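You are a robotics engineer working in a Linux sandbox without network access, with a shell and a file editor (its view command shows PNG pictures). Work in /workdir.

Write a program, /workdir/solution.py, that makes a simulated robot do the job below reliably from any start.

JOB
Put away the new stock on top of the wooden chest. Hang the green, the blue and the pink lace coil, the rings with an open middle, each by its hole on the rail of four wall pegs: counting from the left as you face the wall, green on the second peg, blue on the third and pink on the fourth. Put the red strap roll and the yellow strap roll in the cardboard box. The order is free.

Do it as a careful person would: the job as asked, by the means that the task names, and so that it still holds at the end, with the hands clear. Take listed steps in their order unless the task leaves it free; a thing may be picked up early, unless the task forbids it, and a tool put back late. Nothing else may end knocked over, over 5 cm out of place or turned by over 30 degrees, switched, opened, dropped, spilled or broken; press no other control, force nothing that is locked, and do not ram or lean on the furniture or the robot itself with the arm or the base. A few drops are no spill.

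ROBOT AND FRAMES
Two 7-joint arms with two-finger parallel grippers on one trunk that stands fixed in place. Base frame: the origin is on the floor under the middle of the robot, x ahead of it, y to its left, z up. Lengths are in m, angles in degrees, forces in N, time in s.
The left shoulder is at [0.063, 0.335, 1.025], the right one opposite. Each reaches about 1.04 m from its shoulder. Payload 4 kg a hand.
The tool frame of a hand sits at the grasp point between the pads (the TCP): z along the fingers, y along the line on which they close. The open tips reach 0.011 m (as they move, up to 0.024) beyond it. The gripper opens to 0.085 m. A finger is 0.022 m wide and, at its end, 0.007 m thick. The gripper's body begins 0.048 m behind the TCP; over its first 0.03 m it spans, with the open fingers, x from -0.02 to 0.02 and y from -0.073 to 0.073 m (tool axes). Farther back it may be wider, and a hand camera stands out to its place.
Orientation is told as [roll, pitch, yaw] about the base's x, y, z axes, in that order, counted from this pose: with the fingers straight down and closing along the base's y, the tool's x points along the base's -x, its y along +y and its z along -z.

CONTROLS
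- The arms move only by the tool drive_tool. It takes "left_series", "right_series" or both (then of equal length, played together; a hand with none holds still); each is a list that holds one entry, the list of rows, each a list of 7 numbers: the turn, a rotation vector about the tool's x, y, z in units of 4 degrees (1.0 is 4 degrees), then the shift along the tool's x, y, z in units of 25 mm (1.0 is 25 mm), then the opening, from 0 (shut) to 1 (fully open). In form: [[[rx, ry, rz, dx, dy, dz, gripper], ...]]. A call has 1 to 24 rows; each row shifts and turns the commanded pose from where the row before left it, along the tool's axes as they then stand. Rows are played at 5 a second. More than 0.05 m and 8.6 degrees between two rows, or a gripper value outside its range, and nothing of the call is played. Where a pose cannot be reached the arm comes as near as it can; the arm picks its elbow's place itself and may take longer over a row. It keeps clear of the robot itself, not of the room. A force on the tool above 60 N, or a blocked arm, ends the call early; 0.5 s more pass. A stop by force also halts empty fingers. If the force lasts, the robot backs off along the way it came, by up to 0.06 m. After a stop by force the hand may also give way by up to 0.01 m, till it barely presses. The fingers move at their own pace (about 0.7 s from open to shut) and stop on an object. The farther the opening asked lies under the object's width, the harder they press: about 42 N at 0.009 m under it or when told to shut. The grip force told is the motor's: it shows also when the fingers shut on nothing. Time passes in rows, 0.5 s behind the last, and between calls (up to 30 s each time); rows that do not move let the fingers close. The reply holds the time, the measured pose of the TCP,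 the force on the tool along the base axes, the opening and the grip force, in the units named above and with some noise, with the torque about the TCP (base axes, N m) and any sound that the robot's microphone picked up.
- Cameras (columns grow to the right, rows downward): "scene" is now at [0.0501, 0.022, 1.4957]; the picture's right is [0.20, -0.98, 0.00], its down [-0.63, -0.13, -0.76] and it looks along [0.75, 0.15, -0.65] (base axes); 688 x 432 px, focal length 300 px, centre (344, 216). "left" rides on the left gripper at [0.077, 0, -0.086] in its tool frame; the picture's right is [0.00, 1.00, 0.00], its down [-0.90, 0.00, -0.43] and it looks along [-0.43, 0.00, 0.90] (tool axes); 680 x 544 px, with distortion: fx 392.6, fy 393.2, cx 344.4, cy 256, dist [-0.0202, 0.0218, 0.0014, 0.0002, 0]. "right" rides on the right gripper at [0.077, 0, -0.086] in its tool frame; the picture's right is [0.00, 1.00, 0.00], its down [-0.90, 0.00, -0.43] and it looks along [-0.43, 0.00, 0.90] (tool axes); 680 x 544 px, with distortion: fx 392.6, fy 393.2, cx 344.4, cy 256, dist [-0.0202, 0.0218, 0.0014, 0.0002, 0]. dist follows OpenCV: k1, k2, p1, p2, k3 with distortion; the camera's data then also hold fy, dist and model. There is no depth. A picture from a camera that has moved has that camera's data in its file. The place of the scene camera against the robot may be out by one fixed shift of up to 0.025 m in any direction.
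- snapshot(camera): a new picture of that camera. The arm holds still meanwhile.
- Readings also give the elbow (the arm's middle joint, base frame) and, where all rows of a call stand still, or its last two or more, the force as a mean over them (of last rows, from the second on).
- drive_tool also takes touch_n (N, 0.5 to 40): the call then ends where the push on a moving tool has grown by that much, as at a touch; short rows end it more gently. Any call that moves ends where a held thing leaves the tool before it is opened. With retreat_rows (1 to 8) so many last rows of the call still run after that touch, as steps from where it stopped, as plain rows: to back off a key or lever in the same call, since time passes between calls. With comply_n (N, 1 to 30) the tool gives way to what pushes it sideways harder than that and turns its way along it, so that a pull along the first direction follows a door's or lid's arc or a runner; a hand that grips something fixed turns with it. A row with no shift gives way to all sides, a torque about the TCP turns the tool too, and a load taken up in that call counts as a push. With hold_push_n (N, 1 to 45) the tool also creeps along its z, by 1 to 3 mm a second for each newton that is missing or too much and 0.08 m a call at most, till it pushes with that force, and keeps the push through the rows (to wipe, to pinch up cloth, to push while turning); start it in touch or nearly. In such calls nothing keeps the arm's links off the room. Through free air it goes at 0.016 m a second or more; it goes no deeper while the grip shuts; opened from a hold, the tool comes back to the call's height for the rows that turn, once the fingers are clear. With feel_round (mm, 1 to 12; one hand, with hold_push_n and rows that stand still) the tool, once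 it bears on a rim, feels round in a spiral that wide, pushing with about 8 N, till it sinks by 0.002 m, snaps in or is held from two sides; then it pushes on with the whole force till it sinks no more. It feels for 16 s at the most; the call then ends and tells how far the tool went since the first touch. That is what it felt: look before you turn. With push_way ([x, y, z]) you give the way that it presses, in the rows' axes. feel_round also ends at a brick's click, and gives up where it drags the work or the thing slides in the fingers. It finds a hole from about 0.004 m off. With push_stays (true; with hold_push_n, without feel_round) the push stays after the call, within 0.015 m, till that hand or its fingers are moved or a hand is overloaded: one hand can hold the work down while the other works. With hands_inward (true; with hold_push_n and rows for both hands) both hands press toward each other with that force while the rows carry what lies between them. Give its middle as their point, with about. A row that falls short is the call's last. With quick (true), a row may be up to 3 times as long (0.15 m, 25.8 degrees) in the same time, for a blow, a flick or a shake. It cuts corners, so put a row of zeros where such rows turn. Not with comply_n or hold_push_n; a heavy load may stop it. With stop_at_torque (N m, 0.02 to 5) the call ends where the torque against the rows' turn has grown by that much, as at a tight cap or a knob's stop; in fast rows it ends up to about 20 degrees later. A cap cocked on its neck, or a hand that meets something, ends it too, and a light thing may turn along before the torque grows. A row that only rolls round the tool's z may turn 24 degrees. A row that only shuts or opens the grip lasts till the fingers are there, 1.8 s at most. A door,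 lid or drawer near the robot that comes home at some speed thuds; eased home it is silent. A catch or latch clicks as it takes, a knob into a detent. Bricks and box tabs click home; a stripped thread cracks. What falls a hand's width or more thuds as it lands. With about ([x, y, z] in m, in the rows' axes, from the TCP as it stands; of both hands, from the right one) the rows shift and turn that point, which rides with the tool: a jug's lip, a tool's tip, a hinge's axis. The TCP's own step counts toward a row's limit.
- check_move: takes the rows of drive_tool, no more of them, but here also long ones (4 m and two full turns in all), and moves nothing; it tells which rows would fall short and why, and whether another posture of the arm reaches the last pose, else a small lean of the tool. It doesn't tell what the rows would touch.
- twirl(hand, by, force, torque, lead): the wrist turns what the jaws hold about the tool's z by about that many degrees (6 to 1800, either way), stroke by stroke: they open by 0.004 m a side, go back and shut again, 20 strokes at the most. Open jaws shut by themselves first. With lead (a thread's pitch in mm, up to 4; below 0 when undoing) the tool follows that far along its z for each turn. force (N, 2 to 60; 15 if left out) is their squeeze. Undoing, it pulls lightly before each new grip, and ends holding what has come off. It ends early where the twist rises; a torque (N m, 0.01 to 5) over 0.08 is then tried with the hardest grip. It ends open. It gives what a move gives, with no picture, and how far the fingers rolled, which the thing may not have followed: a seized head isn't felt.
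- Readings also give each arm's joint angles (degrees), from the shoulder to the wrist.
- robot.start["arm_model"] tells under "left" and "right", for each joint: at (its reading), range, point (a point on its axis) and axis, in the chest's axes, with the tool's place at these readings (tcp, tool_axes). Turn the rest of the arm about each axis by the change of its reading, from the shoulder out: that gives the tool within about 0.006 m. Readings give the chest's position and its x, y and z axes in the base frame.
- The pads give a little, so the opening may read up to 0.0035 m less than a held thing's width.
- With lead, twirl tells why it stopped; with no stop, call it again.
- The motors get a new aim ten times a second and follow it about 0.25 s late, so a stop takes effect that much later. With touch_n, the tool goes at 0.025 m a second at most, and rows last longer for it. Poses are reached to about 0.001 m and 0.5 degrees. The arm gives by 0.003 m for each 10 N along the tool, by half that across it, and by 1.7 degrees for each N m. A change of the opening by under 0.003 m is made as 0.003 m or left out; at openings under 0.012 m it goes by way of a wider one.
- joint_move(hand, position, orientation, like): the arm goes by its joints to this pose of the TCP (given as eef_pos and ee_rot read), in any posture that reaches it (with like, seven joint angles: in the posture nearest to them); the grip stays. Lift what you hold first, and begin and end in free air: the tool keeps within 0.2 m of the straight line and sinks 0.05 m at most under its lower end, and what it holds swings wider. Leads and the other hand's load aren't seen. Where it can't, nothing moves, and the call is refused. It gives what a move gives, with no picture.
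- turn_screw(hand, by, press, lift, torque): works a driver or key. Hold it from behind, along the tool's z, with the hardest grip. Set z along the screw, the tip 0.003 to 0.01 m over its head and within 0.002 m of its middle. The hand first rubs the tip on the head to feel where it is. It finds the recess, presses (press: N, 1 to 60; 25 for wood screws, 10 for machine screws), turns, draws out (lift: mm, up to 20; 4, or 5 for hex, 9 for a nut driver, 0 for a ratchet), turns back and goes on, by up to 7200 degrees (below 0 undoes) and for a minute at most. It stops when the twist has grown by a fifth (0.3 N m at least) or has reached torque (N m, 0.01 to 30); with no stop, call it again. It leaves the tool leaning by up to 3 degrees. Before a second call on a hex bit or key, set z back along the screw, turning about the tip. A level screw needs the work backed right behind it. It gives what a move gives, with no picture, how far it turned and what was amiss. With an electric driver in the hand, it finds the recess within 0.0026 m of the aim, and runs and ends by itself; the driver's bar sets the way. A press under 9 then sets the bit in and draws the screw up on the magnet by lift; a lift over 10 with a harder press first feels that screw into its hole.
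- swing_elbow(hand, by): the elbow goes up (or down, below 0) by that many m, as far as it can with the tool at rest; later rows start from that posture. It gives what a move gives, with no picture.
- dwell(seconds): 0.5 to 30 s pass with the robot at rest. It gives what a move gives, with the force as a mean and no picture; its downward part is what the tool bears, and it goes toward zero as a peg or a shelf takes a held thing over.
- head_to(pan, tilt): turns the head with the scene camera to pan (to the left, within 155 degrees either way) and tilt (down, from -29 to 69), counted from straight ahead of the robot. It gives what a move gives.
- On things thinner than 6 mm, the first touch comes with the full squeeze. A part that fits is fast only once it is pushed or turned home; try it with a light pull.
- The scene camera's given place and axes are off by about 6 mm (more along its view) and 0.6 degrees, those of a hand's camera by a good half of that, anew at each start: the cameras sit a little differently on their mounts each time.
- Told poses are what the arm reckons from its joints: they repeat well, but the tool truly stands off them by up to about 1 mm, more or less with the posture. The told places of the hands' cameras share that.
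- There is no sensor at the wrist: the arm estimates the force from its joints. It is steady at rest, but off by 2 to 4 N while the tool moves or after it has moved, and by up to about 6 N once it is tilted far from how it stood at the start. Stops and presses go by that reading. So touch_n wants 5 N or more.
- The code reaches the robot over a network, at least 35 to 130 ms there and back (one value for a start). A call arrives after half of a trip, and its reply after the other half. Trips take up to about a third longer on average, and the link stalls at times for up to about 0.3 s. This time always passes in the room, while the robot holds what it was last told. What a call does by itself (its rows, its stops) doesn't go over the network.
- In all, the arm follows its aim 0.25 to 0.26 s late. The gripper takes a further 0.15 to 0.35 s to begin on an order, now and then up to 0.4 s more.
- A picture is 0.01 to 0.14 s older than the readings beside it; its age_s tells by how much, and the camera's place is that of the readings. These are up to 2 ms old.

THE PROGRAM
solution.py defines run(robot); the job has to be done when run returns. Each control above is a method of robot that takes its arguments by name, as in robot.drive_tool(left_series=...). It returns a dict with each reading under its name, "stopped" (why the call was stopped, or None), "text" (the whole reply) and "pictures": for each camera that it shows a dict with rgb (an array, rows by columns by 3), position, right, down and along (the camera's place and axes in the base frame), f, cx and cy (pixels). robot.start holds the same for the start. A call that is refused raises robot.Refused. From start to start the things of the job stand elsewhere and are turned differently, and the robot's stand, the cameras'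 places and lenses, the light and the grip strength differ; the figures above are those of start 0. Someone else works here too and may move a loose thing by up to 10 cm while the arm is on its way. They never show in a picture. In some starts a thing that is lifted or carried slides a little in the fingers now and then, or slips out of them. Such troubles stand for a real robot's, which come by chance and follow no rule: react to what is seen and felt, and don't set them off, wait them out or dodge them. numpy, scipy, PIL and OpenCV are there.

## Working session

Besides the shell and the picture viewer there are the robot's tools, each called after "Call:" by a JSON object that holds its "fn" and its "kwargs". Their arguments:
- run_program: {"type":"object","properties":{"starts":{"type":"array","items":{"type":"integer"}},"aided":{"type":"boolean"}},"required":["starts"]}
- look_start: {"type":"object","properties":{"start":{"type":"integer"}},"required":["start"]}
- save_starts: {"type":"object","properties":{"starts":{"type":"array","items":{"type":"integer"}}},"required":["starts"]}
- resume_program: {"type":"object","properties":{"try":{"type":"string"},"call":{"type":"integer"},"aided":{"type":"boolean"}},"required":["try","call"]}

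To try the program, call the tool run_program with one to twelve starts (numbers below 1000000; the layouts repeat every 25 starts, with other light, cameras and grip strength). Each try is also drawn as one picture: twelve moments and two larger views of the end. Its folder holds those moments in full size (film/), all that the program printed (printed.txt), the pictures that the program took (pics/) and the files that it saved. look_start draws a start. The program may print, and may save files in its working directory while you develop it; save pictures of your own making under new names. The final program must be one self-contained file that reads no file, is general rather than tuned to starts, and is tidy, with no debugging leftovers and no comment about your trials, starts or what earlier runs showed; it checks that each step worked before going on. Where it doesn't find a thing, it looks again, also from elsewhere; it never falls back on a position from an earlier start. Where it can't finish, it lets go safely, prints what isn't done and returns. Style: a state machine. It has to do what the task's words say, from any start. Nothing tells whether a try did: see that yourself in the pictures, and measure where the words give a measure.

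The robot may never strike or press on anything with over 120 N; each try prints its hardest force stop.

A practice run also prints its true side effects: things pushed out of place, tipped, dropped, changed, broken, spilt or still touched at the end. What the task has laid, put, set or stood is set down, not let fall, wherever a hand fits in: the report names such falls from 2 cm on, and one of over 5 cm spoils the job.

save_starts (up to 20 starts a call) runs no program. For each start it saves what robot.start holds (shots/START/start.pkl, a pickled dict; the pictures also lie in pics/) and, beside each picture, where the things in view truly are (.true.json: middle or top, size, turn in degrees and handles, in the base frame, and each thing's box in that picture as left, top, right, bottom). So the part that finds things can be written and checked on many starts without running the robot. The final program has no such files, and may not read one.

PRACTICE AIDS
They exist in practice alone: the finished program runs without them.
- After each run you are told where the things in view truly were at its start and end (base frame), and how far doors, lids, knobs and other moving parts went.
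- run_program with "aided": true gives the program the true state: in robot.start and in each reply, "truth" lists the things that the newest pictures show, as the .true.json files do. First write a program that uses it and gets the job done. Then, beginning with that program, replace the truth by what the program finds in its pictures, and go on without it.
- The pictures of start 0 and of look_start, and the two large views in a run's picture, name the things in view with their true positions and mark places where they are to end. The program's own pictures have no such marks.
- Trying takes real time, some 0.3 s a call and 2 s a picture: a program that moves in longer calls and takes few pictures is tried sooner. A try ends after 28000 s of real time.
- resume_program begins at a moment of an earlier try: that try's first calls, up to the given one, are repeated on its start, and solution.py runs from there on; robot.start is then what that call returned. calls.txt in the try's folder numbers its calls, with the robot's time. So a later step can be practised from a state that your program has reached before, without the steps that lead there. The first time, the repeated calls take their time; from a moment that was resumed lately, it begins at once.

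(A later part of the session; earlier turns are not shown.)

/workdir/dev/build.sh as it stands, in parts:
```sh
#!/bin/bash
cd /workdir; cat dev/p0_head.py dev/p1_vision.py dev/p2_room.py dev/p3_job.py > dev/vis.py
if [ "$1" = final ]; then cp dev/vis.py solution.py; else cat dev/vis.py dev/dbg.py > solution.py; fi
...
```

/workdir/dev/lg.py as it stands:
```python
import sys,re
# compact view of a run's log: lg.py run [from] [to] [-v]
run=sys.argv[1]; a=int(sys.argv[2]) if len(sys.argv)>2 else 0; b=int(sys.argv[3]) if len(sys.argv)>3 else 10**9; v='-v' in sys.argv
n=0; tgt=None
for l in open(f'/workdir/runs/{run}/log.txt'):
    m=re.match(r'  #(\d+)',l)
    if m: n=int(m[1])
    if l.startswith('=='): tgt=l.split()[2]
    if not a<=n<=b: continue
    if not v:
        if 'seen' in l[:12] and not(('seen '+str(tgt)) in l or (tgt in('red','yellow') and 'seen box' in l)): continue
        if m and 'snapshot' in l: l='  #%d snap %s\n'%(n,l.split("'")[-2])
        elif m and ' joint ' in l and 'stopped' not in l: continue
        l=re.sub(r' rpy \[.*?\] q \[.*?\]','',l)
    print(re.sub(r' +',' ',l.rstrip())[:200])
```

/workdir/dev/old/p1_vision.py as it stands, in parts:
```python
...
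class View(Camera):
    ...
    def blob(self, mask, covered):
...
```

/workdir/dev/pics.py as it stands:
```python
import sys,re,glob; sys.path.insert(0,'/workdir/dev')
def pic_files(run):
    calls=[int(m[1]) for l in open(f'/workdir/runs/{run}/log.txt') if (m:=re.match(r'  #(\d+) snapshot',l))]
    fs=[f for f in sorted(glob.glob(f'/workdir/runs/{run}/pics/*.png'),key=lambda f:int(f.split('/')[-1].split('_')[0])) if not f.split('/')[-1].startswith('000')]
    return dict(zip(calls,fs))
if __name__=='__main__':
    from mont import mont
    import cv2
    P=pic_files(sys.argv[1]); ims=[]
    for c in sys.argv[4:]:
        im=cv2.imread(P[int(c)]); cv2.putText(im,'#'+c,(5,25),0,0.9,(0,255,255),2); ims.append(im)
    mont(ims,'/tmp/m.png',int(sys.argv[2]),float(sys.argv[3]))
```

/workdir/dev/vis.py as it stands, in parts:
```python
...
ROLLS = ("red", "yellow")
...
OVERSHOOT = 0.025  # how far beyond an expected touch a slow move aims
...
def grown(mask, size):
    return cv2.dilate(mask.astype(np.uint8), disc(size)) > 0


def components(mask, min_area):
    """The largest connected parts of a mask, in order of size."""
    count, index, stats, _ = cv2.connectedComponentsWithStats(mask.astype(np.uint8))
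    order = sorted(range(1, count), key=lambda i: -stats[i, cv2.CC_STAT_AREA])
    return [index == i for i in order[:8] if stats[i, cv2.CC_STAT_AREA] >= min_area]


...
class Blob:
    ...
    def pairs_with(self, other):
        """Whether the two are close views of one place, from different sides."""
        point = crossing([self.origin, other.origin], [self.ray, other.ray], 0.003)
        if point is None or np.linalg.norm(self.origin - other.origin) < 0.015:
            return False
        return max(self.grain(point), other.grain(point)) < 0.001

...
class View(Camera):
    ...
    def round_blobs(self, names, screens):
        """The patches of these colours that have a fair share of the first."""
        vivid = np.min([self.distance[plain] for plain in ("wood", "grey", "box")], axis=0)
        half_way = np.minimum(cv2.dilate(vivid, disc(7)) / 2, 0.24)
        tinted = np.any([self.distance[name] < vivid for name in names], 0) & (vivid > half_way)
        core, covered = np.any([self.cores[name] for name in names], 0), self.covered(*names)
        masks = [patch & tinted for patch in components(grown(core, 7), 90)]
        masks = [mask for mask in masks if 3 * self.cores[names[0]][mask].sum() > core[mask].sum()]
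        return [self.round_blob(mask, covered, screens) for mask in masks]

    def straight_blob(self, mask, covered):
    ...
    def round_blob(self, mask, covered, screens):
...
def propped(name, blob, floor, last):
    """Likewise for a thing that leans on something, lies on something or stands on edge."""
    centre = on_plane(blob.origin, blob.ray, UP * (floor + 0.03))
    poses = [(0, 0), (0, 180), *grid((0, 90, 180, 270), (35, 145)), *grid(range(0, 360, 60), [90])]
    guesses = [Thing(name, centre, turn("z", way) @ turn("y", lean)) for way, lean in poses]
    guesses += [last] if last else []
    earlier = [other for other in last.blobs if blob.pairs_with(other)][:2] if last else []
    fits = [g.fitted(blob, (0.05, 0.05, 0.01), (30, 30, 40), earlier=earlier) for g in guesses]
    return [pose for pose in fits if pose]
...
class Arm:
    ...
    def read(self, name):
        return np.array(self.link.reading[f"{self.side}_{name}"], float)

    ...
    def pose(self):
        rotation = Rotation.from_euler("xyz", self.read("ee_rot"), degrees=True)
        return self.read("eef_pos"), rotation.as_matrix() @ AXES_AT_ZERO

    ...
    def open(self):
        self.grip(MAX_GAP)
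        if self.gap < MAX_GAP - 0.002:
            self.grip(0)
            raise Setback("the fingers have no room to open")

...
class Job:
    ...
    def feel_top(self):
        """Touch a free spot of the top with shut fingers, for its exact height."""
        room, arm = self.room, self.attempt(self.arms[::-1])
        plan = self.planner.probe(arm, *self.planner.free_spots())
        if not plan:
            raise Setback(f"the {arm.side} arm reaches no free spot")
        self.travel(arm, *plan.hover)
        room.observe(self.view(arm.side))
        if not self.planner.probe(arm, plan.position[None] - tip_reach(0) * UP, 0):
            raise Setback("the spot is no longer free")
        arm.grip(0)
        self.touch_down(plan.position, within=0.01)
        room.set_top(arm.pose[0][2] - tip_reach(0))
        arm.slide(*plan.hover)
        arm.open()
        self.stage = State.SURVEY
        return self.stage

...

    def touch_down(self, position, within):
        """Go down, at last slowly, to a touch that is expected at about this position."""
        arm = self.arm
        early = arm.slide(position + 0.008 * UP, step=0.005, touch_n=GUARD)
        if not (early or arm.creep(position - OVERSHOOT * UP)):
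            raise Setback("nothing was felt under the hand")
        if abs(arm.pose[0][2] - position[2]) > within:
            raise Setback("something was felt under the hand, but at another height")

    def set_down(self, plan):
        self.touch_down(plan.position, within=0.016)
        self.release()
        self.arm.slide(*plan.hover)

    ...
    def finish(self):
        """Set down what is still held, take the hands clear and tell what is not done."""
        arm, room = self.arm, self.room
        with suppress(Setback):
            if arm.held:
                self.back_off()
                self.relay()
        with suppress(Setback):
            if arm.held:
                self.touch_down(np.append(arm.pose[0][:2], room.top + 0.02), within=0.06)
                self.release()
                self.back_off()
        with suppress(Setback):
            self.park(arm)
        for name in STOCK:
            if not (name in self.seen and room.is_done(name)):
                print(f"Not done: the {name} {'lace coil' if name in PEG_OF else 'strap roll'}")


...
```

```bash
cd /workdir; python3 dev/lg.py 021_start52 19 112 | cut -c1-180
```

```text
 #19 snap right
 room [0.9452 0.0105 0.8629] -0.07253682405426787 [ 0.8386 0.2468 1.165 0.8383 0.0894 1.165 0.838 -0.0681 1.165 0.838 -0.2256 1.165 ] {'left': array([ 0. , 0.0003, -0.0013]), 'righ
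== FEEL_TOP None call 19
 #20 45.0 drive r p [0.6546, -0.0175, 0.9675] F [1.0, -0.6, -0.3] gap 0.0853
 #21 snap right
 #22 48.2 drive r p [0.6545, -0.0179, 0.9674] F [1.0, 0.7, -0.3] gap 0.0
 #23 52.1 drive r p [0.6564, -0.0191, 0.9032] F [0.9, -1.9, 0.4] gap 0.0 stopped in row 15 (right hand): the force on the tool changed by as much as was asked; the commanded pose n
!! SETBACK FEEL_TOP something was felt under the hand, but at another height
 room [0.9452 0.0105 0.8629] -0.07253682405426787 [ 0.8386 0.2468 1.165 0.8383 0.0894 1.165 0.838 -0.0681 1.165 0.838 -0.2256 1.165 ] {'left': array([ 0. , 0.0003, -0.0013]), 'righ
== RECOVER None call 23
 #24 53.2 drive r p [0.6564, -0.019, 0.9623] F [1.3, -1.8, -2.5] gap 0.0
 #25 55.2 drive r p [0.6559, -0.0189, 0.9625] F [1.2, -1.6, 1.0] gap 0.0853
== FEEL_TOP None call 25
 #26 58.6 drive r p [0.3304, -0.3293, 1.102] F [1.7, 0.1, -0.7] gap 0.0853
 #28 64.0 drive l p [0.5655, 0.2508, 0.967] F [0.1, -1.8, -0.4] gap 0.0853
 #29 snap left
 #30 67.1 drive l p [0.5656, 0.2511, 0.9675] F [0.1, -1.9, -0.6] gap 0.0
 #31 70.7 drive l p [0.5656, 0.2513, 0.8949] F [0.4, -1.0, 1.7] gap 0.0
 #32 74.8 drive l p [0.5658, 0.2511, 0.8839] F [-0.2, -0.8, 1.3] gap 0.0 stopped in row 18 (left hand): the force on the tool changed by as much as was asked; the commanded pose no
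 #33 76.4 drive l p [0.5658, 0.2511, 0.8839] F [0.0, -1.0, 1.0] gap 0.0 stopped in row 5 (left hand): the force on the tool changed by as much as was asked; the commanded pose now 
 #34 77.9 drive l p [0.5651, 0.2515, 0.9671] F [0.1, -0.7, 0.1] gap 0.0
 #35 80.1 drive l p [0.5651, 0.2516, 0.9672] F [-0.1, -0.7, 0.1] gap 0.0853
 room [0.9452 0.0105 0.8597] -0.07253682405426787 [ 0.8386 0.2468 1.165 0.8383 0.0894 1.165 0.838 -0.0681 1.165 0.838 -0.2256 1.165 ] {'left': array([ 0. , 0.0003, -0.0013]), 'righ
== SURVEY None call 35
 #36 82.6 drive l p [0.3308, 0.3298, 1.101] F [-1.4, -1.0, -1.2] gap 0.0853
 #37 snap scene
== CHOOSE None call 37
== AIM red call 37
 plan grasp cost 5.4 left [ 0.7756 -0.1012 0.882 ] heading -25 tilt 30 pull None direct True (1.0s)
 #38 89.0 drive l p [0.7772, -0.0994, 0.9599] F [-1.0, -0.9, -1.1] gap 0.0853
 #39 snap left
 seen red [ 0.7723 -0.1021 0.869 ] yaw 180 lean 0 mf 0.3 dbt 3.2 * | true [0.772, -0.102, 0.869] yaw 154 tilt 0 err [ 0.3 -0.1 -0. ]
 plan grasp cost 3.5 left [ 0.7732 -0.1025 0.882 ] heading -25 tilt 30 pull None direct True (0.8s)
 #40 91.5 drive l p [0.773, -0.1029, 0.9616] F [-0.2, -1.6, -0.6] gap 0.0853
 #41 snap left
 seen red [ 0.7727 -0.102 0.869 ] yaw 0 lean 0 mf 0.3 dbt 3.2 * | true [0.772, -0.102, 0.869] yaw 154 tilt 0 err [ 0.7 -0. -0. ]
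== GRASP red call 41
 #42 96.2 drive l p [0.7732, -0.1018, 0.8811] F [-0.6, -1.9, -0.6] gap 0.0853
 #43 snap left
 in hand [-0.0071 0.0003 0.0104] level tilt 30 yaw 151 | true [0.772, -0.102, 0.869] yaw 154 tilt 0 err [ 0.3 0.2 -0.5]
 #44 98.5 drive l p [0.773, -0.1027, 0.882] F [-0.6, -1.9, -1.0] gap 0.0744
 #45 99.8 drive l p [0.7728, -0.1031, 0.9612] F [0.6, -2.0, -1.6] gap 0.0744
== BOX red call 45
 plan boxing cost 2.2 [0.7555 0.2843 0.8842] heading 60 tilt 30 pull None direct True (0.3s)
 #46 103.5 drive l p [0.7561, 0.2848, 0.9644] F [0.1, -2.0, 1.2] gap 0.0744
 #47 snap left
 in hand [-0.0075 0.0002 0.0108] level tilt 30 yaw 147 | true [0.755, 0.284, 0.952] yaw 60 tilt 0 err [ 0.7 -0.3 -0.7]
 seen box [0.7772 0.2591 0.8837] yaw 0 lean 0 mf 0.1 dbt 4.9 * | true [0.776, 0.26, 0.885] yaw 1 tilt 0 err [ 1.2 -0.9 -1.3]
 #48 106.2 drive l p [0.7562, 0.197, 0.9636] F [1.0, -2.0, 1.7] gap 0.0744
 SABOTAGE drop red
 #49 107.8 drive l p [0.7562, 0.1969, 0.9636] F [0.9, -1.9, 2.1] gap 0.0853
 #50 109.9 drive l p [0.7561, 0.1969, 0.9636] F [0.9, -2.0, 2.1] gap 0.0
!! SETBACK BOX dropped on purpose
== RECOVER red call 50
 #51 111.1 drive l p [0.7561, 0.1969, 0.9636] F [1.0, -1.9, 2.0] gap 0.0
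 #52 113.2 drive l p [0.7561, 0.1969, 0.9636] F [0.9, -2.0, 2.2] gap 0.0853
== SURVEY red call 52
 #53 116.6 drive l p [0.3294, 0.3307, 1.0981] F [-1.3, -0.9, 0.2] gap 0.0853
 #54 snap scene
 seen box [0.7772 0.2591 0.8837] yaw 0 lean 0 mf 0.1 dbt 4.9 (kept) | true [0.776, 0.26, 0.885] yaw 1 tilt 0 err [ 1.2 -0.9 -1.3]
 seen red [0.7565 0.2013 0.8943] yaw 72 lean 77 mf 0.5 dbt 34.6 * | true [0.752, 0.203, 0.901] yaw 37 tilt 60 err [ 4.5 -1.7 -6.7]
== CHOOSE red call 54
== AIM red call 54
 plan grasp cost 22.6 left [0.7565 0.2046 0.9023] heading -90 tilt 50 pull None direct False (0.0s)
 #55 122.7 drive l p [0.6819, 0.2281, 1.0004] F [-2.1, 0.1, -2.0] gap 0.0853
 #57 125.4 drive l p [0.7558, 0.205, 0.9817] F [-2.0, 0.3, -1.2] gap 0.0853
 #58 snap left
 seen red [0.7522 0.2031 0.9006] yaw 83 lean 60 mf 0.3 dbt 3.9 * | true [0.752, 0.203, 0.901] yaw 37 tilt 60 err [ 0.2 0.1 -0.4]
 plan grasp cost 18.1 left [0.7522 0.2065 0.9085] heading -90 tilt 50 pull None direct False (0.0s)
 #59 127.8 drive l p [0.753, 0.2065, 0.9886] F [-1.7, -0.1, -1.7] gap 0.0853
 #60 snap left
 seen red [0.7525 0.2035 0.9013] yaw 83 lean 60 mf 0.3 dbt 4.0 * | true [0.752, 0.203, 0.901] yaw 37 tilt 60 err [0.5 0.5 0.3]
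== GRASP red call 60
 #61 133.2 drive l p [0.7533, 0.2067, 0.9088] F [-1.6, 0.4, -2.2] gap 0.0853
 #62 snap left
 in hand [-0.0045 0.0002 0.0134] level tilt -17 yaw 179 | true [0.752, 0.203, 0.901] yaw 37 tilt 60 err [ 1.2 -3.7 -4.2]
 #63 135.6 drive l p [0.7533, 0.2067, 0.9095] F [-1.4, 0.4, -2.2] gap 0.0741
 #64 136.9 drive l p [0.7516, 0.2054, 0.9883] F [-2.7, -0.7, -3.6] gap 0.0741
== RELAY red call 64
 plan relay cost 1.9 [0.5694 0.2487 0.8964] heading -30 tilt 0 pull None direct True (0.3s)
 #65 141.2 drive l p [0.5699, 0.2498, 0.9772] F [1.0, -1.2, -1.2] gap 0.0741
 #66 snap left
 seen box [0.7772 0.2591 0.8837] yaw 0 lean 0 mf 0.1 dbt 4.9 (kept) | true [0.776, 0.26, 0.885] yaw 1 tilt 0 err [ 1.2 -0.9 -1.3]
 plan relay cost 1.6 [0.5694 0.2487 0.8964] heading -30 tilt 0 pull None direct True (0.3s)
 #67 145.8 drive l p [0.5694, 0.2482, 0.9026] F [0.4, -2.2, -0.3] gap 0.0741
 #68 151.2 drive l p [0.5703, 0.2479, 0.8814] F [1.5, -0.5, 4.7] gap 0.0741
 #69 153.3 drive l p [0.5703, 0.2477, 0.8791] F [0.3, -0.4, 1.4] gap 0.0741 stopped in row 8 (left hand): the force on the tool changed by as much as was asked; the commanded pose 
 #70 155.0 drive l p [0.5692, 0.2478, 0.879] F [0.7, -0.9, 1.4] gap 0.0741 stopped in row 6 (left hand): the force on the tool changed by as much as was asked; the commanded pose n
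!! SETBACK RELAY something was felt under the hand, but at another height
== RECOVER red call 70
 #71 156.2 drive l p [0.5692, 0.2477, 0.879] F [0.6, -0.9, 1.4] gap 0.0741
 #72 157.7 drive l p [0.5697, 0.2476, 0.9598] F [0.0, -1.8, -1.0] gap 0.0741
== RELAY red call 72
 plan relay cost 1.6 [0.5694 0.2487 0.8964] heading -30 tilt 0 pull None direct True (0.3s)
 #73 158.8 drive l p [0.5694, 0.2489, 0.9757] F [1.7, -0.4, -0.3] gap 0.0741
 #74 snap left
 seen box [0.7772 0.2591 0.8837] yaw 0 lean 0 mf 0.1 dbt 4.9 (kept) | true [0.776, 0.26, 0.885] yaw 1 tilt 0 err [ 1.2 -0.9 -1.3]
 plan relay cost 1.6 [0.5694 0.2487 0.8964] heading -30 tilt 0 pull None direct True (0.4s)
 #75 163.7 drive l p [0.57, 0.2484, 0.9036] F [-0.1, -0.8, 0.0] gap 0.0741
 #76 169.0 drive l p [0.5707, 0.2487, 0.8819] F [-1.1, -0.5, 3.1] gap 0.0741
 #77 170.8 drive l p [0.571, 0.2487, 0.8819] F [-0.3, -0.9, -0.2] gap 0.0741 stopped in row 6 (left hand): the force on the tool changed by as much as was asked; the commanded pose
 #78 172.5 drive l p [0.5703, 0.2488, 0.8819] F [-0.4, -0.7, -0.1] gap 0.0741 stopped in row 6 (left hand): the force on the tool changed by as much as was asked; the commanded pos
 #79 173.9 drive l p [0.5704, 0.2488, 0.8819] F [-0.2, -0.9, -0.3] gap 0.0853
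 #80 175.4 drive l p [0.5701, 0.2487, 0.9765] F [0.4, -1.2, -0.1] gap 0.0853
== SURVEY red call 80
 #81 177.7 drive l p [0.3592, 0.3203, 1.084] F [0.8, -1.0, 1.1] gap 0.0853
 #83 180.4 drive l p [0.3299, 0.3299, 1.0995] F [0.0, -1.4, 0.0] gap 0.0853
 #84 snap scene
 seen box [0.7772 0.2591 0.8837] yaw 0 lean 0 mf 0.1 dbt 4.9 (kept) | true [0.776, 0.26, 0.885] yaw 1 tilt 0 err [ 1.2 -0.9 -1.3]
 seen red [0.5665 0.2511 0.8685] yaw 151 lean 24 mf 0.0 dbt 4.0 (kept) | true [0.563, 0.252, 0.869] yaw 110 tilt 0 err [ 3.5 -0.9 -0.5]
== CHOOSE red call 84
== AIM red call 84
 plan grasp cost 13.2 left [0.5665 0.2511 0.8784] heading 15 tilt 0 pull None direct False (0.1s)
 #85 184.4 drive l p [0.5674, 0.2508, 0.9578] F [-0.1, -0.5, 0.7] gap 0.0853
 #86 snap left
 seen red [0.563 0.2515 0.8681] yaw 0 lean 0 mf 0.8 dbt 4.1 * | true [0.563, 0.252, 0.869] yaw 110 tilt 0 err [-0. -0.5 -0.9]
 plan grasp cost 3.1 left [0.5647 0.2514 0.8813] heading -5 tilt 20 pull None direct True (2.0s)
 #87 189.8 drive l p [0.564, 0.2517, 0.9628] F [0.0, -1.9, -0.8] gap 0.0853
 #88 snap left
 seen box [0.7786 0.2585 0.8849] yaw 1 lean 0 mf 0.4 dbt 5.1 * | true [0.776, 0.26, 0.885] yaw 1 tilt 0 err [ 2.6 -1.5 -0.1]
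 seen red [0.5641 0.252 0.869 ] yaw 180 lean 0 mf 0.2 dbt 3.1 * | true [0.563, 0.252, 0.869] yaw 110 tilt 0 err [ 1.1 0. -0. ]
== GRASP red call 88
 #89 195.1 drive l p [0.5648, 0.2508, 0.8808] F [-1.1, -1.5, 0.5] gap 0.0853
 #90 snap left
 in hand [-0.0051 -0.0009 0.011 ] level tilt 20 yaw 175 | true [0.563, 0.252, 0.869] yaw 110 tilt 0 err [ 0.8 -0.2 -0.3]
 #91 197.2 drive l p [0.5646, 0.2513, 0.8805] F [-0.3, -2.0, 0.4] gap 0.0736
 #92 198.8 drive l p [0.5648, 0.2524, 0.9615] F [0.0, -1.3, -1.6] gap 0.0736
== BOX red call 92
 plan boxing cost 1.9 [0.7495 0.2455 0.884 ] heading -44 tilt 20 pull None direct True (0.4s)
 #93 201.2 drive l p [0.7497, 0.2464, 0.9643] F [0.3, -2.1, -2.0] gap 0.0736
 #94 snap left
 in hand [-0.0052 0.0004 0.0124] level tilt 22 yaw 179 | true [0.748, 0.246, 0.951] yaw 70 tilt 2 err [ 1. 0.4 -0.1]
 seen box [0.7772 0.2598 0.884 ] yaw 0 lean 0 mf 0.1 dbt 4.2 * | true [0.776, 0.26, 0.885] yaw 1 tilt 0 err [ 1.2 -0.2 -1. ]
 #95 205.7 drive l p [0.7494, 0.2455, 0.8926] F [-1.1, -0.9, -1.4] gap 0.0736
 #96 208.9 drive l p [0.7497, 0.2455, 0.8869] F [0.1, -0.7, -0.4] gap 0.0736 stopped in row 13 (left hand): the force on the tool changed by as much as was asked; the commanded pos
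 #97 211.0 drive l p [0.7496, 0.2457, 0.8869] F [-0.1, -0.5, -0.5] gap 0.0736 stopped in row 7 (left hand): the force on the tool changed by as much as was asked; the commanded pos
 #98 212.5 drive l p [0.7495, 0.2458, 0.8869] F [0.4, -0.6, -1.3] gap 0.0853
 #99 213.9 drive l p [0.749, 0.2451, 0.9636] F [-0.7, -2.0, -1.1] gap 0.0853
 #100 snap left
 seen box [0.7772 0.2597 0.8836] yaw 0 lean 0 mf 0.1 dbt 4.5 * | true [0.776, 0.26, 0.885] yaw 1 tilt 0 err [ 1.2 -0.3 -1.4]
 seen red [0.7485 0.2461 0.8726] yaw 180 lean 0 mf 0.3 dbt 3.3 * | true [0.748, 0.246, 0.873] yaw 70 tilt 0 err [ 0.5 0.1 -0.4]
== SURVEY red call 100
 #101 218.0 drive l p [0.3305, 0.33, 1.1021] F [-0.1, -2.0, -0.1] gap 0.0853
 #102 snap scene
 seen box [0.7772 0.2597 0.8836] yaw 0 lean 0 mf 0.1 dbt 4.5 (kept) | true [0.776, 0.26, 0.885] yaw 1 tilt 0 err [ 1.2 -0.3 -1.4]
 seen red [0.7485 0.2461 0.8726] yaw 180 lean 0 mf 0.3 dbt 3.3 (kept) | true [0.748, 0.246, 0.873] yaw 70 tilt 0 err [ 0.5 0.1 -0.4]
== CHOOSE red call 102
== AIM yellow call 102
 plan grasp cost 5.2 left [0.8582 0.0625 0.882 ] heading -15 tilt 30 pull None direct True (0.8s)
 #103 224.2 drive l p [0.8576, 0.0613, 0.9607] F [-0.4, -1.6, -0.2] gap 0.0853
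 #104 snap left
 seen box [0.7772 0.2597 0.8836] yaw 0 lean 0 mf 0.1 dbt 4.5 (kept) | true [0.776, 0.26, 0.885] yaw 1 tilt 0 err [ 1.2 -0.3 -1.4]
 seen yellow [0.8579 0.0629 0.8688] yaw 0 lean 0 mf 0.5 dbt 3.6 * | true [0.857, 0.063, 0.869] yaw 139 tilt 0 err [ 0.9 -0.1 -0.2]
 plan grasp cost 3.5 left [0.8589 0.0626 0.882 ] heading -15 tilt 30 pull None direct True (0.7s)
 #105 226.4 drive l p [0.8593, 0.0631, 0.9623] F [-0.3, -1.8, -0.9] gap 0.0853
 #106 snap left
 seen box [0.7772 0.2597 0.8836] yaw 0 lean 0 mf 0.1 dbt 4.5 (kept) | true [0.776, 0.26, 0.885] yaw 1 tilt 0 err [ 1.2 -0.3 -1.4]
 seen yellow [0.8578 0.0631 0.8689] yaw 180 lean 0 mf 0.5 dbt 3.7 * | true [0.857, 0.063, 0.869] yaw 139 tilt 0 err [ 0.8 0.1 -0.1]
== GRASP yellow call 106
 #107 231.1 drive l p [0.859, 0.0629, 0.8807] F [-0.3, -2.4, 0.5] gap 0.0853
 #108 snap left
 in hand [-0.0074 0.0003 0.0098] level tilt 30 yaw 162 | true [0.857, 0.063, 0.869] yaw 139 tilt 0 err [ 0.4 0. -0.5]
 #109 233.3 drive l p [0.859, 0.0626, 0.8817] F [-0.9, -1.3, -0.2] gap 0.0741
 #110 235.0 drive l p [0.8584, 0.0629, 0.9609] F [0.4, -2.3, -0.7] gap 0.0741
== BOX yellow call 110
 plan boxing cost 1.5 [0.8282 0.273 0.8829] heading 45 tilt 30 pull None direct True (0.2s)
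 #111 237.8 drive l p [0.8286, 0.2727, 0.9636] F [0.4, -2.1, 0.0] gap 0.0741
 #112 snap left
 in hand [-0.0073 0.0004 0.0118] level tilt 24 yaw 161 | true [0.828, 0.272, 0.949] yaw 21 tilt 3 err [0.6 0.1 0.8]
```

```bash
cd /workdir; grep -m3 "seen blue" runs/021_start52/log.txt | cut -c1-170; python3 dev/lg.py 021_start52 200 236 | grep -v " drive " | cut -c1-170; echo; python3 dev/lg.py 021_start54 42 135 | grep -v " drive \|seen box" | cut -c1-170
```

```text
      seen blue [ 0.5912 -0.055   0.8738] yaw 57 lean 0 mf 0.4 dbt 7.5 *  | true [0.594, -0.057, 0.871] yaw 63 tilt 0 err [-2.8  2.   2.8]
      seen blue [ 0.5894 -0.0563  0.8738] yaw 65 lean 0 mf 0.3 dbt 6.6 *  | true [0.594, -0.057, 0.871] yaw 63 tilt 0 err [-4.6  0.7  2.8]
      seen blue [ 0.5961 -0.055   0.8732] yaw 61 lean 0 mf 0.3 dbt 3.7 *  | true [0.594, -0.057, 0.871] yaw 63 tilt 0 err [2.1 2.  2.2]
 #201 snap right
 seen pink [ 0.7119 -0.2309 0.8868] yaw 22 lean 23 mf 0.5 dbt 4.8 * | true [0.707, -0.234, 0.878] yaw 24 tilt 160 err [4.9 3.1 8.8]
 plan grasp cost 13.3 right [ 0.7119 -0.2309 0.887 ] heading -25 tilt 0 pull None direct False (0.1s)
 #203 snap right
 seen pink [ 0.7116 -0.231 0.8861] yaw 21 lean 22 mf 0.5 dbt 5.1 * | true [0.707, -0.234, 0.878] yaw 24 tilt 160 err [4.6 3. 8.1]
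== GRASP pink call 203
 #205 snap right
 in hand [-0.0083 0.0055 -0.0009] level tilt 20 yaw 19 | true [0.704, -0.233, 0.885] yaw 28 tilt 145 err [-1.4 2.4 2.8]
!! SETBACK GRASP the pink one has moved
== RECOVER pink call 205
== SURVEY pink call 208
 #210 snap scene
 seen pink [ 0.7135 -0.2275 0.8708] yaw 49 lean 0 mf 1.4 dbt 21.7 * | true [0.703, -0.231, 0.878] yaw 32 tilt 159 err [10.5 3.5 -7.2]
== CHOOSE pink call 210
== AIM pink call 210
 plan grasp None
 plan drag None
== CHOOSE pink call 210
== SEARCH pink call 210
 #212 snap left
 seen pink [ 0.7057 -0.2363 0.8706] yaw 178 lean 0 mf 2.0 dbt 26.7 * | true [0.703, -0.231, 0.878] yaw 32 tilt 159 err [ 2.7 -5.3 -7.4]
== CHOOSE pink call 212
== AIM pink call 212
 plan grasp cost 5.3 right [ 0.7057 -0.2363 0.8739] heading -40 tilt 0 pull None direct True (0.1s)
 #215 snap right
 seen pink [ 0.7079 -0.2287 0.8936] yaw 73 lean 20 mf 0.2 dbt 3.7 * | true [0.703, -0.231, 0.878] yaw 32 tilt 159 err [ 4.9 2.3 15.6]
 plan grasp cost 2.5 right [ 0.708 -0.2276 0.8956] heading 80 tilt 10 pull None direct True (0.1s)
 #217 snap right
 seen pink [ 0.7034 -0.2334 0.8858] yaw 32 lean 29 mf 0.5 dbt 4.9 * | true [0.703, -0.231, 0.878] yaw 32 tilt 159 err [ 0.4 -2.4 7.8]
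 plan grasp cost 17.1 right [ 0.7034 -0.2334 0.8861] heading 85 tilt 0 pull None direct False (0.0s)
 #219 snap right
 seen pink [ 0.7033 -0.2335 0.8857] yaw 31 lean 29 mf 0.5 dbt 4.2 * | true [0.703, -0.231, 0.878] yaw 32 tilt 159 err [ 0.3 -2.5 7.7]
== GRASP pink call 219
 #221 snap right
 in hand [ 0.0018 -0.0008 0.0008] level tilt -26 yaw 52 | true [0.703, -0.231, 0.878] yaw 32 tilt 159 err [-0.7 -0.2 6.3]
== RELAY pink call 223
 plan relay cost 0.4 [0.6243 0.0093 0.887 ] heading 60 tilt 0 pull None direct True (0.6s)
 #225 snap right
 plan relay cost 0.3 [0.6243 0.0093 0.887 ] heading 60 tilt 0 pull None direct True (0.8s)
== SURVEY pink call 230
 #232 snap scene
 seen pink [0.6247 0.0105 0.8896] yaw 8 lean 28 mf 0.0 dbt 4.0 (kept) | true [0.624, 0.015, 0.87] yaw 15 tilt 178 err [ 0.7 -4.5 19.6]
== CHOOSE pink call 232
== AIM pink call 232
 plan grasp cost 15.1 right [0.6247 0.0105 0.8898] heading 55 tilt 0 pull None direct False (0.0s)
 #234 snap right
 seen pink [0.6218 0.0134 0.8721] yaw 173 lean 0 mf 0.7 dbt 4.5 * | true [0.624, 0.015, 0.87] yaw 15 tilt 178 err [-2.2 -1.6 2.1]
 plan grasp cost 2.5 right [0.6218 0.0134 0.8739] heading -5 tilt 0 pull None direct True (0.2s)
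 #236 snap right
 seen pink [0.622 0.0164 0.8726] yaw 9 lean 0 mf 0.7 dbt 4.4 * | true [0.624, 0.015, 0.87] yaw 15 tilt 178 err [-2. 1.4 2.6]
 plan grasp cost 2.3 right [0.622 0.0164 0.8739] heading 5 tilt 0 pull None direct True (0.1s)

 #43 snap left
 in hand [-0.0067 0.0009 0.0116] level tilt 21 yaw 176 | true [0.703, 0.256, 0.952] yaw 99 tilt 0 err [-0.6 -1. -0.6]
 SABOTAGE drop red
!! SETBACK BOX dropped on purpose
== RECOVER red call 46
== SURVEY red call 48
 #50 snap scene
 seen red [0.7091 0.2155 0.8891] yaw 68 lean 74 mf 0.6 dbt 29.7 * | true [0.701, 0.215, 0.9] yaw 105 tilt 57 err [ 8.1 0.5 -10.9]
== CHOOSE red call 50
== AIM red call 50
 plan grasp cost 18.4 left [0.7091 0.2155 0.8939] heading 265 tilt 0 pull None direct False (0.0s)
 #52 snap left
 seen red [0.6786 0.2025 0.8717] yaw 0 lean 0 mf 2.6 dbt 10.7 * | true [0.701, 0.215, 0.9] yaw 105 tilt 57 err [-22.4 -12.5 -28.3]
 plan grasp cost 3.0 left [0.6801 0.2017 0.8844] heading -30 tilt 20 pull None direct True (1.9s)
 #54 snap left
 seen red [0.7002 0.2153 0.8966] yaw 90 lean 69 mf 0.4 dbt 5.0 * | true [0.701, 0.215, 0.9] yaw 105 tilt 57 err [-0.8 0.3 -3.4]
 plan grasp cost 15.2 left [0.7002 0.2153 0.9014] heading -90 tilt 0 pull None direct False (0.0s)
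 #56 snap left
 seen red [0.6791 0.2018 0.8717] yaw 180 lean 0 mf 2.4 dbt 10.7 * | true [0.701, 0.215, 0.9] yaw 105 tilt 57 err [-21.9 -13.2 -28.3]
 plan grasp cost 3.0 left [0.6806 0.2009 0.8844] heading -30 tilt 20 pull None direct True (1.9s)
 #58 snap left
 seen red [0.7212 0.1819 0.8985] yaw 21 lean 72 mf 2.0 dbt 10.0 * | true [0.701, 0.215, 0.9] yaw 105 tilt 57 err [ 20.2 -33.1 -1.5]
 plan grasp cost 13.0 left [0.7222 0.1819 0.9049] heading 5 tilt 10 pull None direct False (0.1s)
 #60 snap left
 seen red [0.699 0.2097 0.8979] yaw 91 lean 71 mf 3.0 dbt 10.3 * | true [0.701, 0.215, 0.9] yaw 105 tilt 57 err [-2. -5.3 -2.1]
 plan grasp cost 22.1 left [0.699 0.213 0.9058] heading -90 tilt 50 pull None direct False (0.0s)
 #66 snap left
 seen red [0.7003 0.2134 0.9002] yaw 93 lean 61 mf 2.0 dbt 7.3 * | true [0.701, 0.215, 0.9] yaw 105 tilt 57 err [-0.7 -1.6 0.2]
 plan grasp cost 16.5 left [0.7003 0.2134 0.905 ] heading -90 tilt 0 pull None direct False (0.0s)
 #68 snap left
 seen red [0.6791 0.2017 0.8717] yaw 0 lean 0 mf 2.4 dbt 10.7 * | true [0.701, 0.215, 0.9] yaw 105 tilt 57 err [-21.9 -13.3 -28.3]
 plan grasp cost 3.0 left [0.6806 0.2008 0.8844] heading -30 tilt 20 pull None direct True (1.9s)
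 #70 snap left
 seen red [0.7002 0.2123 0.8974] yaw 179 lean 59 mf 0.6 dbt 5.9 * | true [0.701, 0.215, 0.9] yaw 105 tilt 57 err [-0.8 -2.7 -2.6]
!! SETBACK AIM the red one doesn't lie still
== RECOVER red call 70
== SURVEY red call 72
 #76 snap scene
 seen red [0.7133 0.2156 0.8866] yaw 49 lean 75 mf 0.4 dbt 29.0 * | true [0.701, 0.215, 0.9] yaw 105 tilt 57 err [ 12.3 0.6 -13.4]
== CHOOSE red call 76
== AIM red call 76
 plan grasp cost 24.9 left [0.7139 0.2189 0.8945] heading 260 tilt 50 pull None direct False (0.0s)
 #80 snap left
 seen red [0.701 0.2139 0.9002] yaw 82 lean 59 mf 0.8 dbt 4.8 * | true [0.701, 0.215, 0.9] yaw 105 tilt 57 err [-0. -1.1 0.2]
 plan grasp cost 16.5 left [0.701 0.2139 0.905 ] heading -90 tilt 0 pull None direct False (0.0s)
 #82 snap left
 seen red [0.6844 0.1867 0.9001] yaw 34 lean 65 mf 1.8 dbt 13.2 * | true [0.701, 0.215, 0.9] yaw 105 tilt 57 err [-16.6 -28.3 0.1]
 plan grasp cost 13.4 left [0.6844 0.1867 0.9049] heading 25 tilt 0 pull None direct False (0.1s)
 #84 snap left
 seen red [0.7002 0.2137 0.8994] yaw 80 lean 58 mf 0.6 dbt 4.6 * | true [0.701, 0.215, 0.9] yaw 105 tilt 57 err [-0.8 -1.3 -0.6]
 plan grasp cost 16.7 left [0.7002 0.2137 0.9042] heading 90 tilt 0 pull None direct False (0.0s)
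 #86 snap left
 seen red [0.7005 0.2141 0.8995] yaw 99 lean 58 mf 0.6 dbt 4.2 * | true [0.701, 0.215, 0.9] yaw 105 tilt 57 err [-0.5 -0.9 -0.5]
== GRASP red call 86
 #88 snap left
 in hand [0.0008 0.0004 0.0048] level tilt 57 yaw 174 | true [0.701, 0.215, 0.9] yaw 105 tilt 57 err [ 0.2 -0.8 -0. ]
== RELAY red call 90
 plan relay cost 0.8 [0.5757 0.0414 0.8759] heading -30 tilt 50 pull None direct True (0.5s)
 #92 snap left
 plan relay cost 0.4 [0.5757 0.0414 0.8759] heading -30 tilt 50 pull None direct True (0.5s)
== SURVEY red call 97
 #99 snap scene
 seen red [0.5795 0.0397 0.8759] yaw 154 lean 7 mf 0.0 dbt 4.0 (kept) | true [0.582, 0.037, 0.869] yaw 160 tilt 0 err [-2.5 2.7 6.9]
== CHOOSE red call 99
== AIM yellow call 99
 plan grasp cost 5.3 left [ 0.7655 -0.1089 0.8821] heading -20 tilt 30 pull None direct True (1.2s)
 #101 snap left
 seen yellow [ 0.7642 -0.1078 0.8686] yaw 0 lean 0 mf 0.4 dbt 3.3 * | true [0.763, -0.107, 0.869] yaw 131 tilt 0 err [ 1.2 -0.8 -0.4]
 plan grasp cost 3.3 left [ 0.7652 -0.1081 0.8821] heading -20 tilt 30 pull None direct True (1.0s)
 #103 snap left
 seen yellow [ 0.7641 -0.1078 0.8686] yaw 180 lean 0 mf 0.4 dbt 3.5 * | true [0.763, -0.107, 0.869] yaw 131 tilt 0 err [ 1.1 -0.8 -0.4]
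== GRASP yellow call 103
 #105 snap left
 in hand [-0.0081 0.0008 0.0113] level tilt 30 yaw 157 | true [0.763, -0.107, 0.869] yaw 131 tilt 0 err [ 0.2 -1. -1.3]
== BOX yellow call 107
 plan boxing cost 1.6 [0.7141 0.2925 0.8851] heading 268 tilt 30 pull None direct True (0.7s)
 #111 snap left
 in hand [-0.0074 0.0003 0.0112] level tilt 31 yaw 156 | true [0.714, 0.293, 0.952] yaw 59 tilt 0 err [-0.9 -0.3 -1.2]
 SABOTAGE drop yellow
!! SETBACK BOX dropped on purpose
== RECOVER yellow call 114
== SURVEY yellow call 116
 #118 snap scene
 seen yellow [0.711 0.2453 0.8718] yaw 0 lean 0 mf 1.3 dbt 36.0 * | true [0.713, 0.246, 0.873] yaw 60 tilt 0 err [-2. -0.7 -1.2]
== CHOOSE yellow call 118
== AIM yellow call 118
 plan grasp cost 4.3 left [0.7117 0.2437 0.8844] heading -65 tilt 20 pull None direct True (2.5s)
 #120 snap left
 seen yellow [0.7131 0.2452 0.873 ] yaw 180 lean 0 mf 0.5 dbt 3.6 * | true [0.713, 0.246, 0.873] yaw 60 tilt 0 err [ 0.1 -0.8 0. ]
 plan grasp cost 2.9 left [0.7138 0.2436 0.8844] heading -65 tilt 20 pull None direct True (2.0s)
 #122 snap left
 seen yellow [0.7133 0.2453 0.8731] yaw 180 lean 0 mf 0.5 dbt 3.6 * | true [0.713, 0.246, 0.873] yaw 60 tilt 0 err [ 0.3 -0.7 0.1]
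== GRASP yellow call 122
 #124 snap left
 in hand [-0.0062 -0.0007 0.0085] level tilt 20 yaw 113 | true [0.713, 0.246, 0.873] yaw 60 tilt 0 err [0.4 0. 0.6]
== BOX yellow call 126
 plan boxing cost 1.7 [0.7034 0.2911 0.8808] heading 253 tilt 20 pull None direct True (0.5s)
 #128 snap left
 in hand [-0.0062 0.0004 0.0091] level tilt 17 yaw 123 | true [0.705, 0.293, 0.949] yaw 19 tilt 0 err [-0.5 0.3 0.8]
 #134 snap left
 seen yellow [0.7044 0.2935 0.8731] yaw 180 lean 0 mf 0.6 dbt 3.8 * | true [0.704, 0.294, 0.873] yaw 19 tilt 0 err [ 0.4 -0.5 0.1]
== SURVEY yellow call 134
```

```bash
cd /workdir; python3 dev/pics.py 021_start54 3 0.6 52 54 58 60 66 82; cat dev/t_ov.py
```

```text
# overlay blobs' masks and free outline points:  t_ov.py RUN name:call ...
from replay import *; from vis import *; from mont import mont
run=sys.argv[1]; C=contexts(run); ims=[]
for a in sys.argv[2:]:
    name,n=a.split(':'); n=int(n)
    v=view(C[n]); im=v.rgb[:,:,::-1].copy()
    masks=[]
    sb,rb=View.straight_blob,View.round_blob
    View.straight_blob=lambda s,m,*a:(masks.append(m),sb(s,m,*a))[1]
    View.round_blob=lambda s,m,*a:(masks.append(m),rb(s,m,*a))[1]
    bl=v.blobs(name); View.straight_blob,View.round_blob=sb,rb
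    for m,b in zip(masks,bl):
        cv2.drawContours(im,cv2.findContours(m.astype(np.uint8),cv2.RETR_EXTERNAL,1)[0],-1,(255,255,0),1)
        if name=='box':
            for p in v.pixels(b.outline@v.axes): cv2.circle(im,tuple(np.round(p).astype(int)),2,(0,0,255),-1)
        else:
            h=hull_of(m); r=v.rays(h)
            for nn in b.outline: cv2.circle(im,tuple(map(int,h[(r@nn).argmax()])),3,(0,0,255),-1)
    cv2.putText(im,'#%d %s'%(n,name),(5,25),0,0.9,(0,255,255),2); ims.append(im)
mont(ims,'/tmp/m.png',min(3,len(ims)),0.9)
```

View /tmp/m.png

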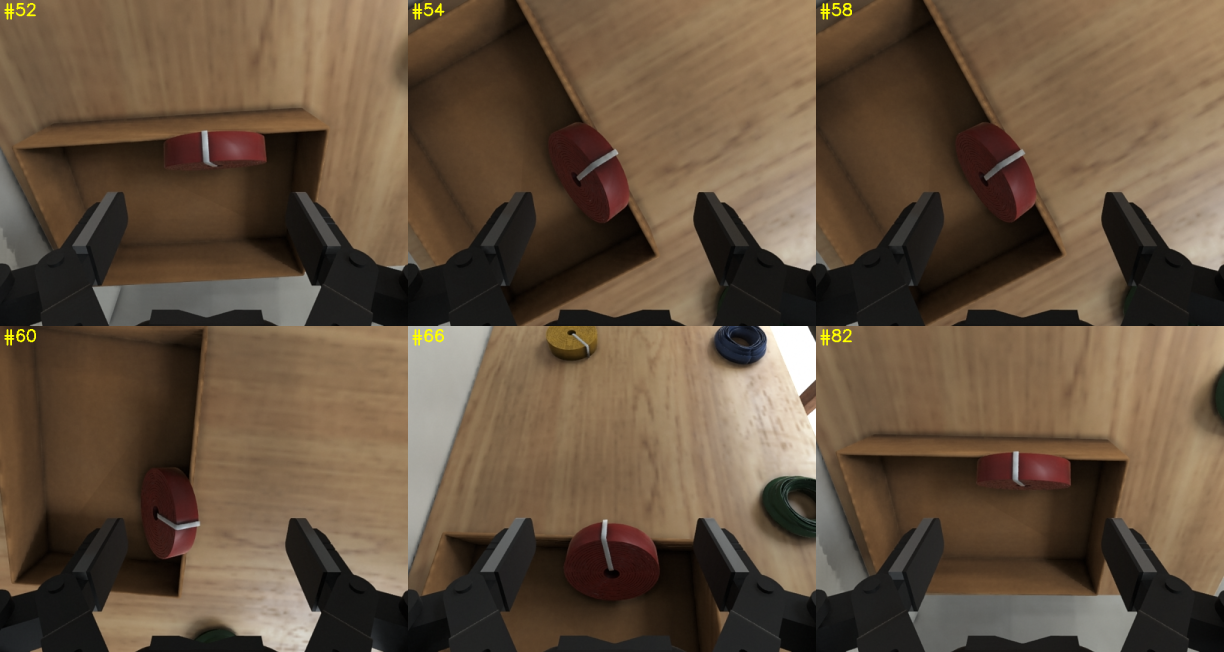

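```bash
cd /workdir/dev; python3 - <<'EOF'
def sub(f,a,b):
    s=open(f).read(); assert s.count(a)==1,(f,a,s.count(a)); open(f,'w').write(s.replace(a,b))
sub('p1_vision.py','''        masks = [patch & tinted for patch in components(grown(core, 7), 90)]
        masks = [mask for mask in masks if 3 * self.cores[names[0]][mask].sum() > core[mask].sum()]
        return [self.round_blob(mask, covered, screens) for mask in masks]
''','''        near = grown(core, 7)
        patches = components(near, 90)
        if names[0] in ROLLS and len(patches) > 1:  # seen edge-on, its tie cuts it in two
            both = patches[0] | patches[1]
            patches += [both] if (grown(patches[0], 35) & patches[1]).any() else []
        masks = [patch & tinted for patch in patches]
        masks = [mask for mask in masks if 3 * self.cores[names[0]][mask].sum() > core[mask].sum()]
        return [self.round_blob(mask, covered, screens) for mask in masks]
''')
sub('p1_vision.py','''        near = grown(core, 7)
        patches = components(near, 90)
''','''        patches = components(grown(core, 7), 90)
''')
sub('p1_vision.py','''            both = patches[0] | patches[1]
            patches += [both] if (grown(patches[0], 35) & patches[1]).any() else []
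''','''            if (grown(patches[0], 35) & patches[1]).any():
                patches.append(patches[0] | patches[1])
''')
sub('p1_vision.py','''    earlier = [other for other in last.blobs if blob.pairs_with(other)][:2] if last else []
''','''    trusted = last.blobs if last and last.misfit < 0.001 else ()
    earlier = [other for other in trusted if blob.pairs_with(other)][:2]
''')
sub('p3_job.py','''    def touch_down(self, position, within):
        """Go down, at last slowly, to a touch that is expected at about this position."""
''','''    def touch_down(self, position, above=0.01, below=0.01):
        """Go down, at last slowly, to a touch that is expected this near to a position."""
''')
sub('p3_job.py','''        if abs(arm.pose[0][2] - position[2]) > within:''','''        if not -below < arm.pose[0][2] - position[2] < above:''')
s=open('p3_job.py').read().replace("self.touch_down(plan.position, within=0.01)","self.touch_down(plan.position)").replace("self.touch_down(plan.position, within=0.016)","self.touch_down(plan.position, above=0.016, below=OVERSHOOT)").replace("room.top + 0.02), within=0.06)","room.top + 0.02), 0.06, OVERSHOOT)")
open('p3_job.py','w').write(s)
EOF
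cat p0_head.py p1_vision.py p2_room.py p3_job.py > vis.py; python3 t_obs.py 021_start54 50 86 red; python3 t_obs.py 021_start52 199 219 pink
```

```text
#50 scene SURVEY red 1.7s
    red [0.709 0.215 0.889] yaw 68 lean 74 mf 0.6 dbt 29.7 ('[0.701, 0.215, 0.9]', '105', '57')
#52 left AIM red 1.2s
    red [0.7   0.213 0.898] yaw 97 lean 66 mf 0.1 dbt 6.3 ('[0.701, 0.215, 0.9]', '105', '57')
#54 left AIM red 1.2s
    red [0.7   0.215 0.897] yaw 96 lean 66 mf 0.5 dbt 5.0 ('[0.701, 0.215, 0.9]', '105', '57')
#56 left AIM red 1.3s
    red [0.7   0.215 0.897] yaw 95 lean 67 mf 0.6 dbt 5.7 ('[0.701, 0.215, 0.9]', '105', '57')
#58 left AIM red 2.3s
    red [0.7   0.212 0.899] yaw 93 lean 70 mf 0.9 dbt 5.6 ('[0.701, 0.215, 0.9]', '105', '57')
#60 left AIM red 1.5s
    red [0.7   0.212 0.899] yaw 97 lean 69 mf 1.7 dbt 7.3 ('[0.701, 0.215, 0.9]', '105', '57')
#66 left AIM red 1.5s
    red [0.701 0.214 0.902] yaw 90 lean 59 mf 0.4 dbt 4.2 ('[0.701, 0.215, 0.9]', '105', '57')
#68 left AIM red 1.3s
    red [0.701 0.214 0.898] yaw 78 lean 58 mf 0.6 dbt 5.6 ('[0.701, 0.215, 0.9]', '105', '57')
#70 left AIM red 1.4s
    red [0.7   0.213 0.898] yaw 179 lean 59 mf 0.8 dbt 5.2 ('[0.701, 0.215, 0.9]', '105', '57')
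#76 scene SURVEY red 1.5s
#80 left AIM red 2.7s
    red [0.701 0.213 0.898] yaw 4 lean 59 mf 0.9 dbt 4.8 ('[0.701, 0.215, 0.9]', '105', '57')
#82 left AIM red 2.2s
    red [0.7   0.213 0.898] yaw 179 lean 59 mf 0.9 dbt 5.9 ('[0.701, 0.215, 0.9]', '105', '57')
#84 left AIM red 1.6s
    red [0.701 0.214 0.899] yaw 78 lean 58 mf 0.8 dbt 4.4 ('[0.701, 0.215, 0.9]', '105', '57')
#86 left AIM red 2.6s
    red [0.7   0.214 0.898] yaw 22 lean 58 mf 0.6 dbt 4.0 ('[0.701, 0.215, 0.9]', '105', '57')
#199 right AIM pink 1.0s
    pink [ 0.707 -0.23   0.889] yaw 1 lean 7 mf 0.2 dbt 5.8 ('[0.707, -0.234, 0.878]', '24', '160')
#201 right AIM pink 1.0s
    pink [ 0.712 -0.231  0.887] yaw 22 lean 23 mf 0.5 dbt 4.8 ('[0.707, -0.234, 0.878]', '24', '160')
#203 right AIM pink 1.1s
    pink [ 0.712 -0.231  0.886] yaw 21 lean 22 mf 0.5 dbt 5.1 ('[0.707, -0.234, 0.878]', '24', '160')
#210 scene SURVEY pink 1.7s
    pink [ 0.714 -0.227  0.871] yaw 49 lean 0 mf 1.4 dbt 21.7 ('[0.703, -0.231, 0.878]', '32', '159')
#212 left SEARCH pink 1.0s
    pink [ 0.706 -0.236  0.871] yaw 178 lean 0 mf 2.0 dbt 26.7 ('[0.703, -0.231, 0.878]', '32', '159')
#215 right AIM pink 1.1s
    pink [ 0.708 -0.229  0.894] yaw 73 lean 20 mf 0.2 dbt 3.7 ('[0.703, -0.231, 0.878]', '32', '159')
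#217 right AIM pink 2.1s
    pink [ 0.703 -0.233  0.886] yaw 32 lean 29 mf 0.5 dbt 4.9 ('[0.703, -0.231, 0.878]', '32', '159')
#219 right AIM pink 1.7s
    pink [ 0.703 -0.234  0.886] yaw 31 lean 29 mf 0.5 dbt 4.2 ('[0.703, -0.231, 0.878]', '32', '159')
```

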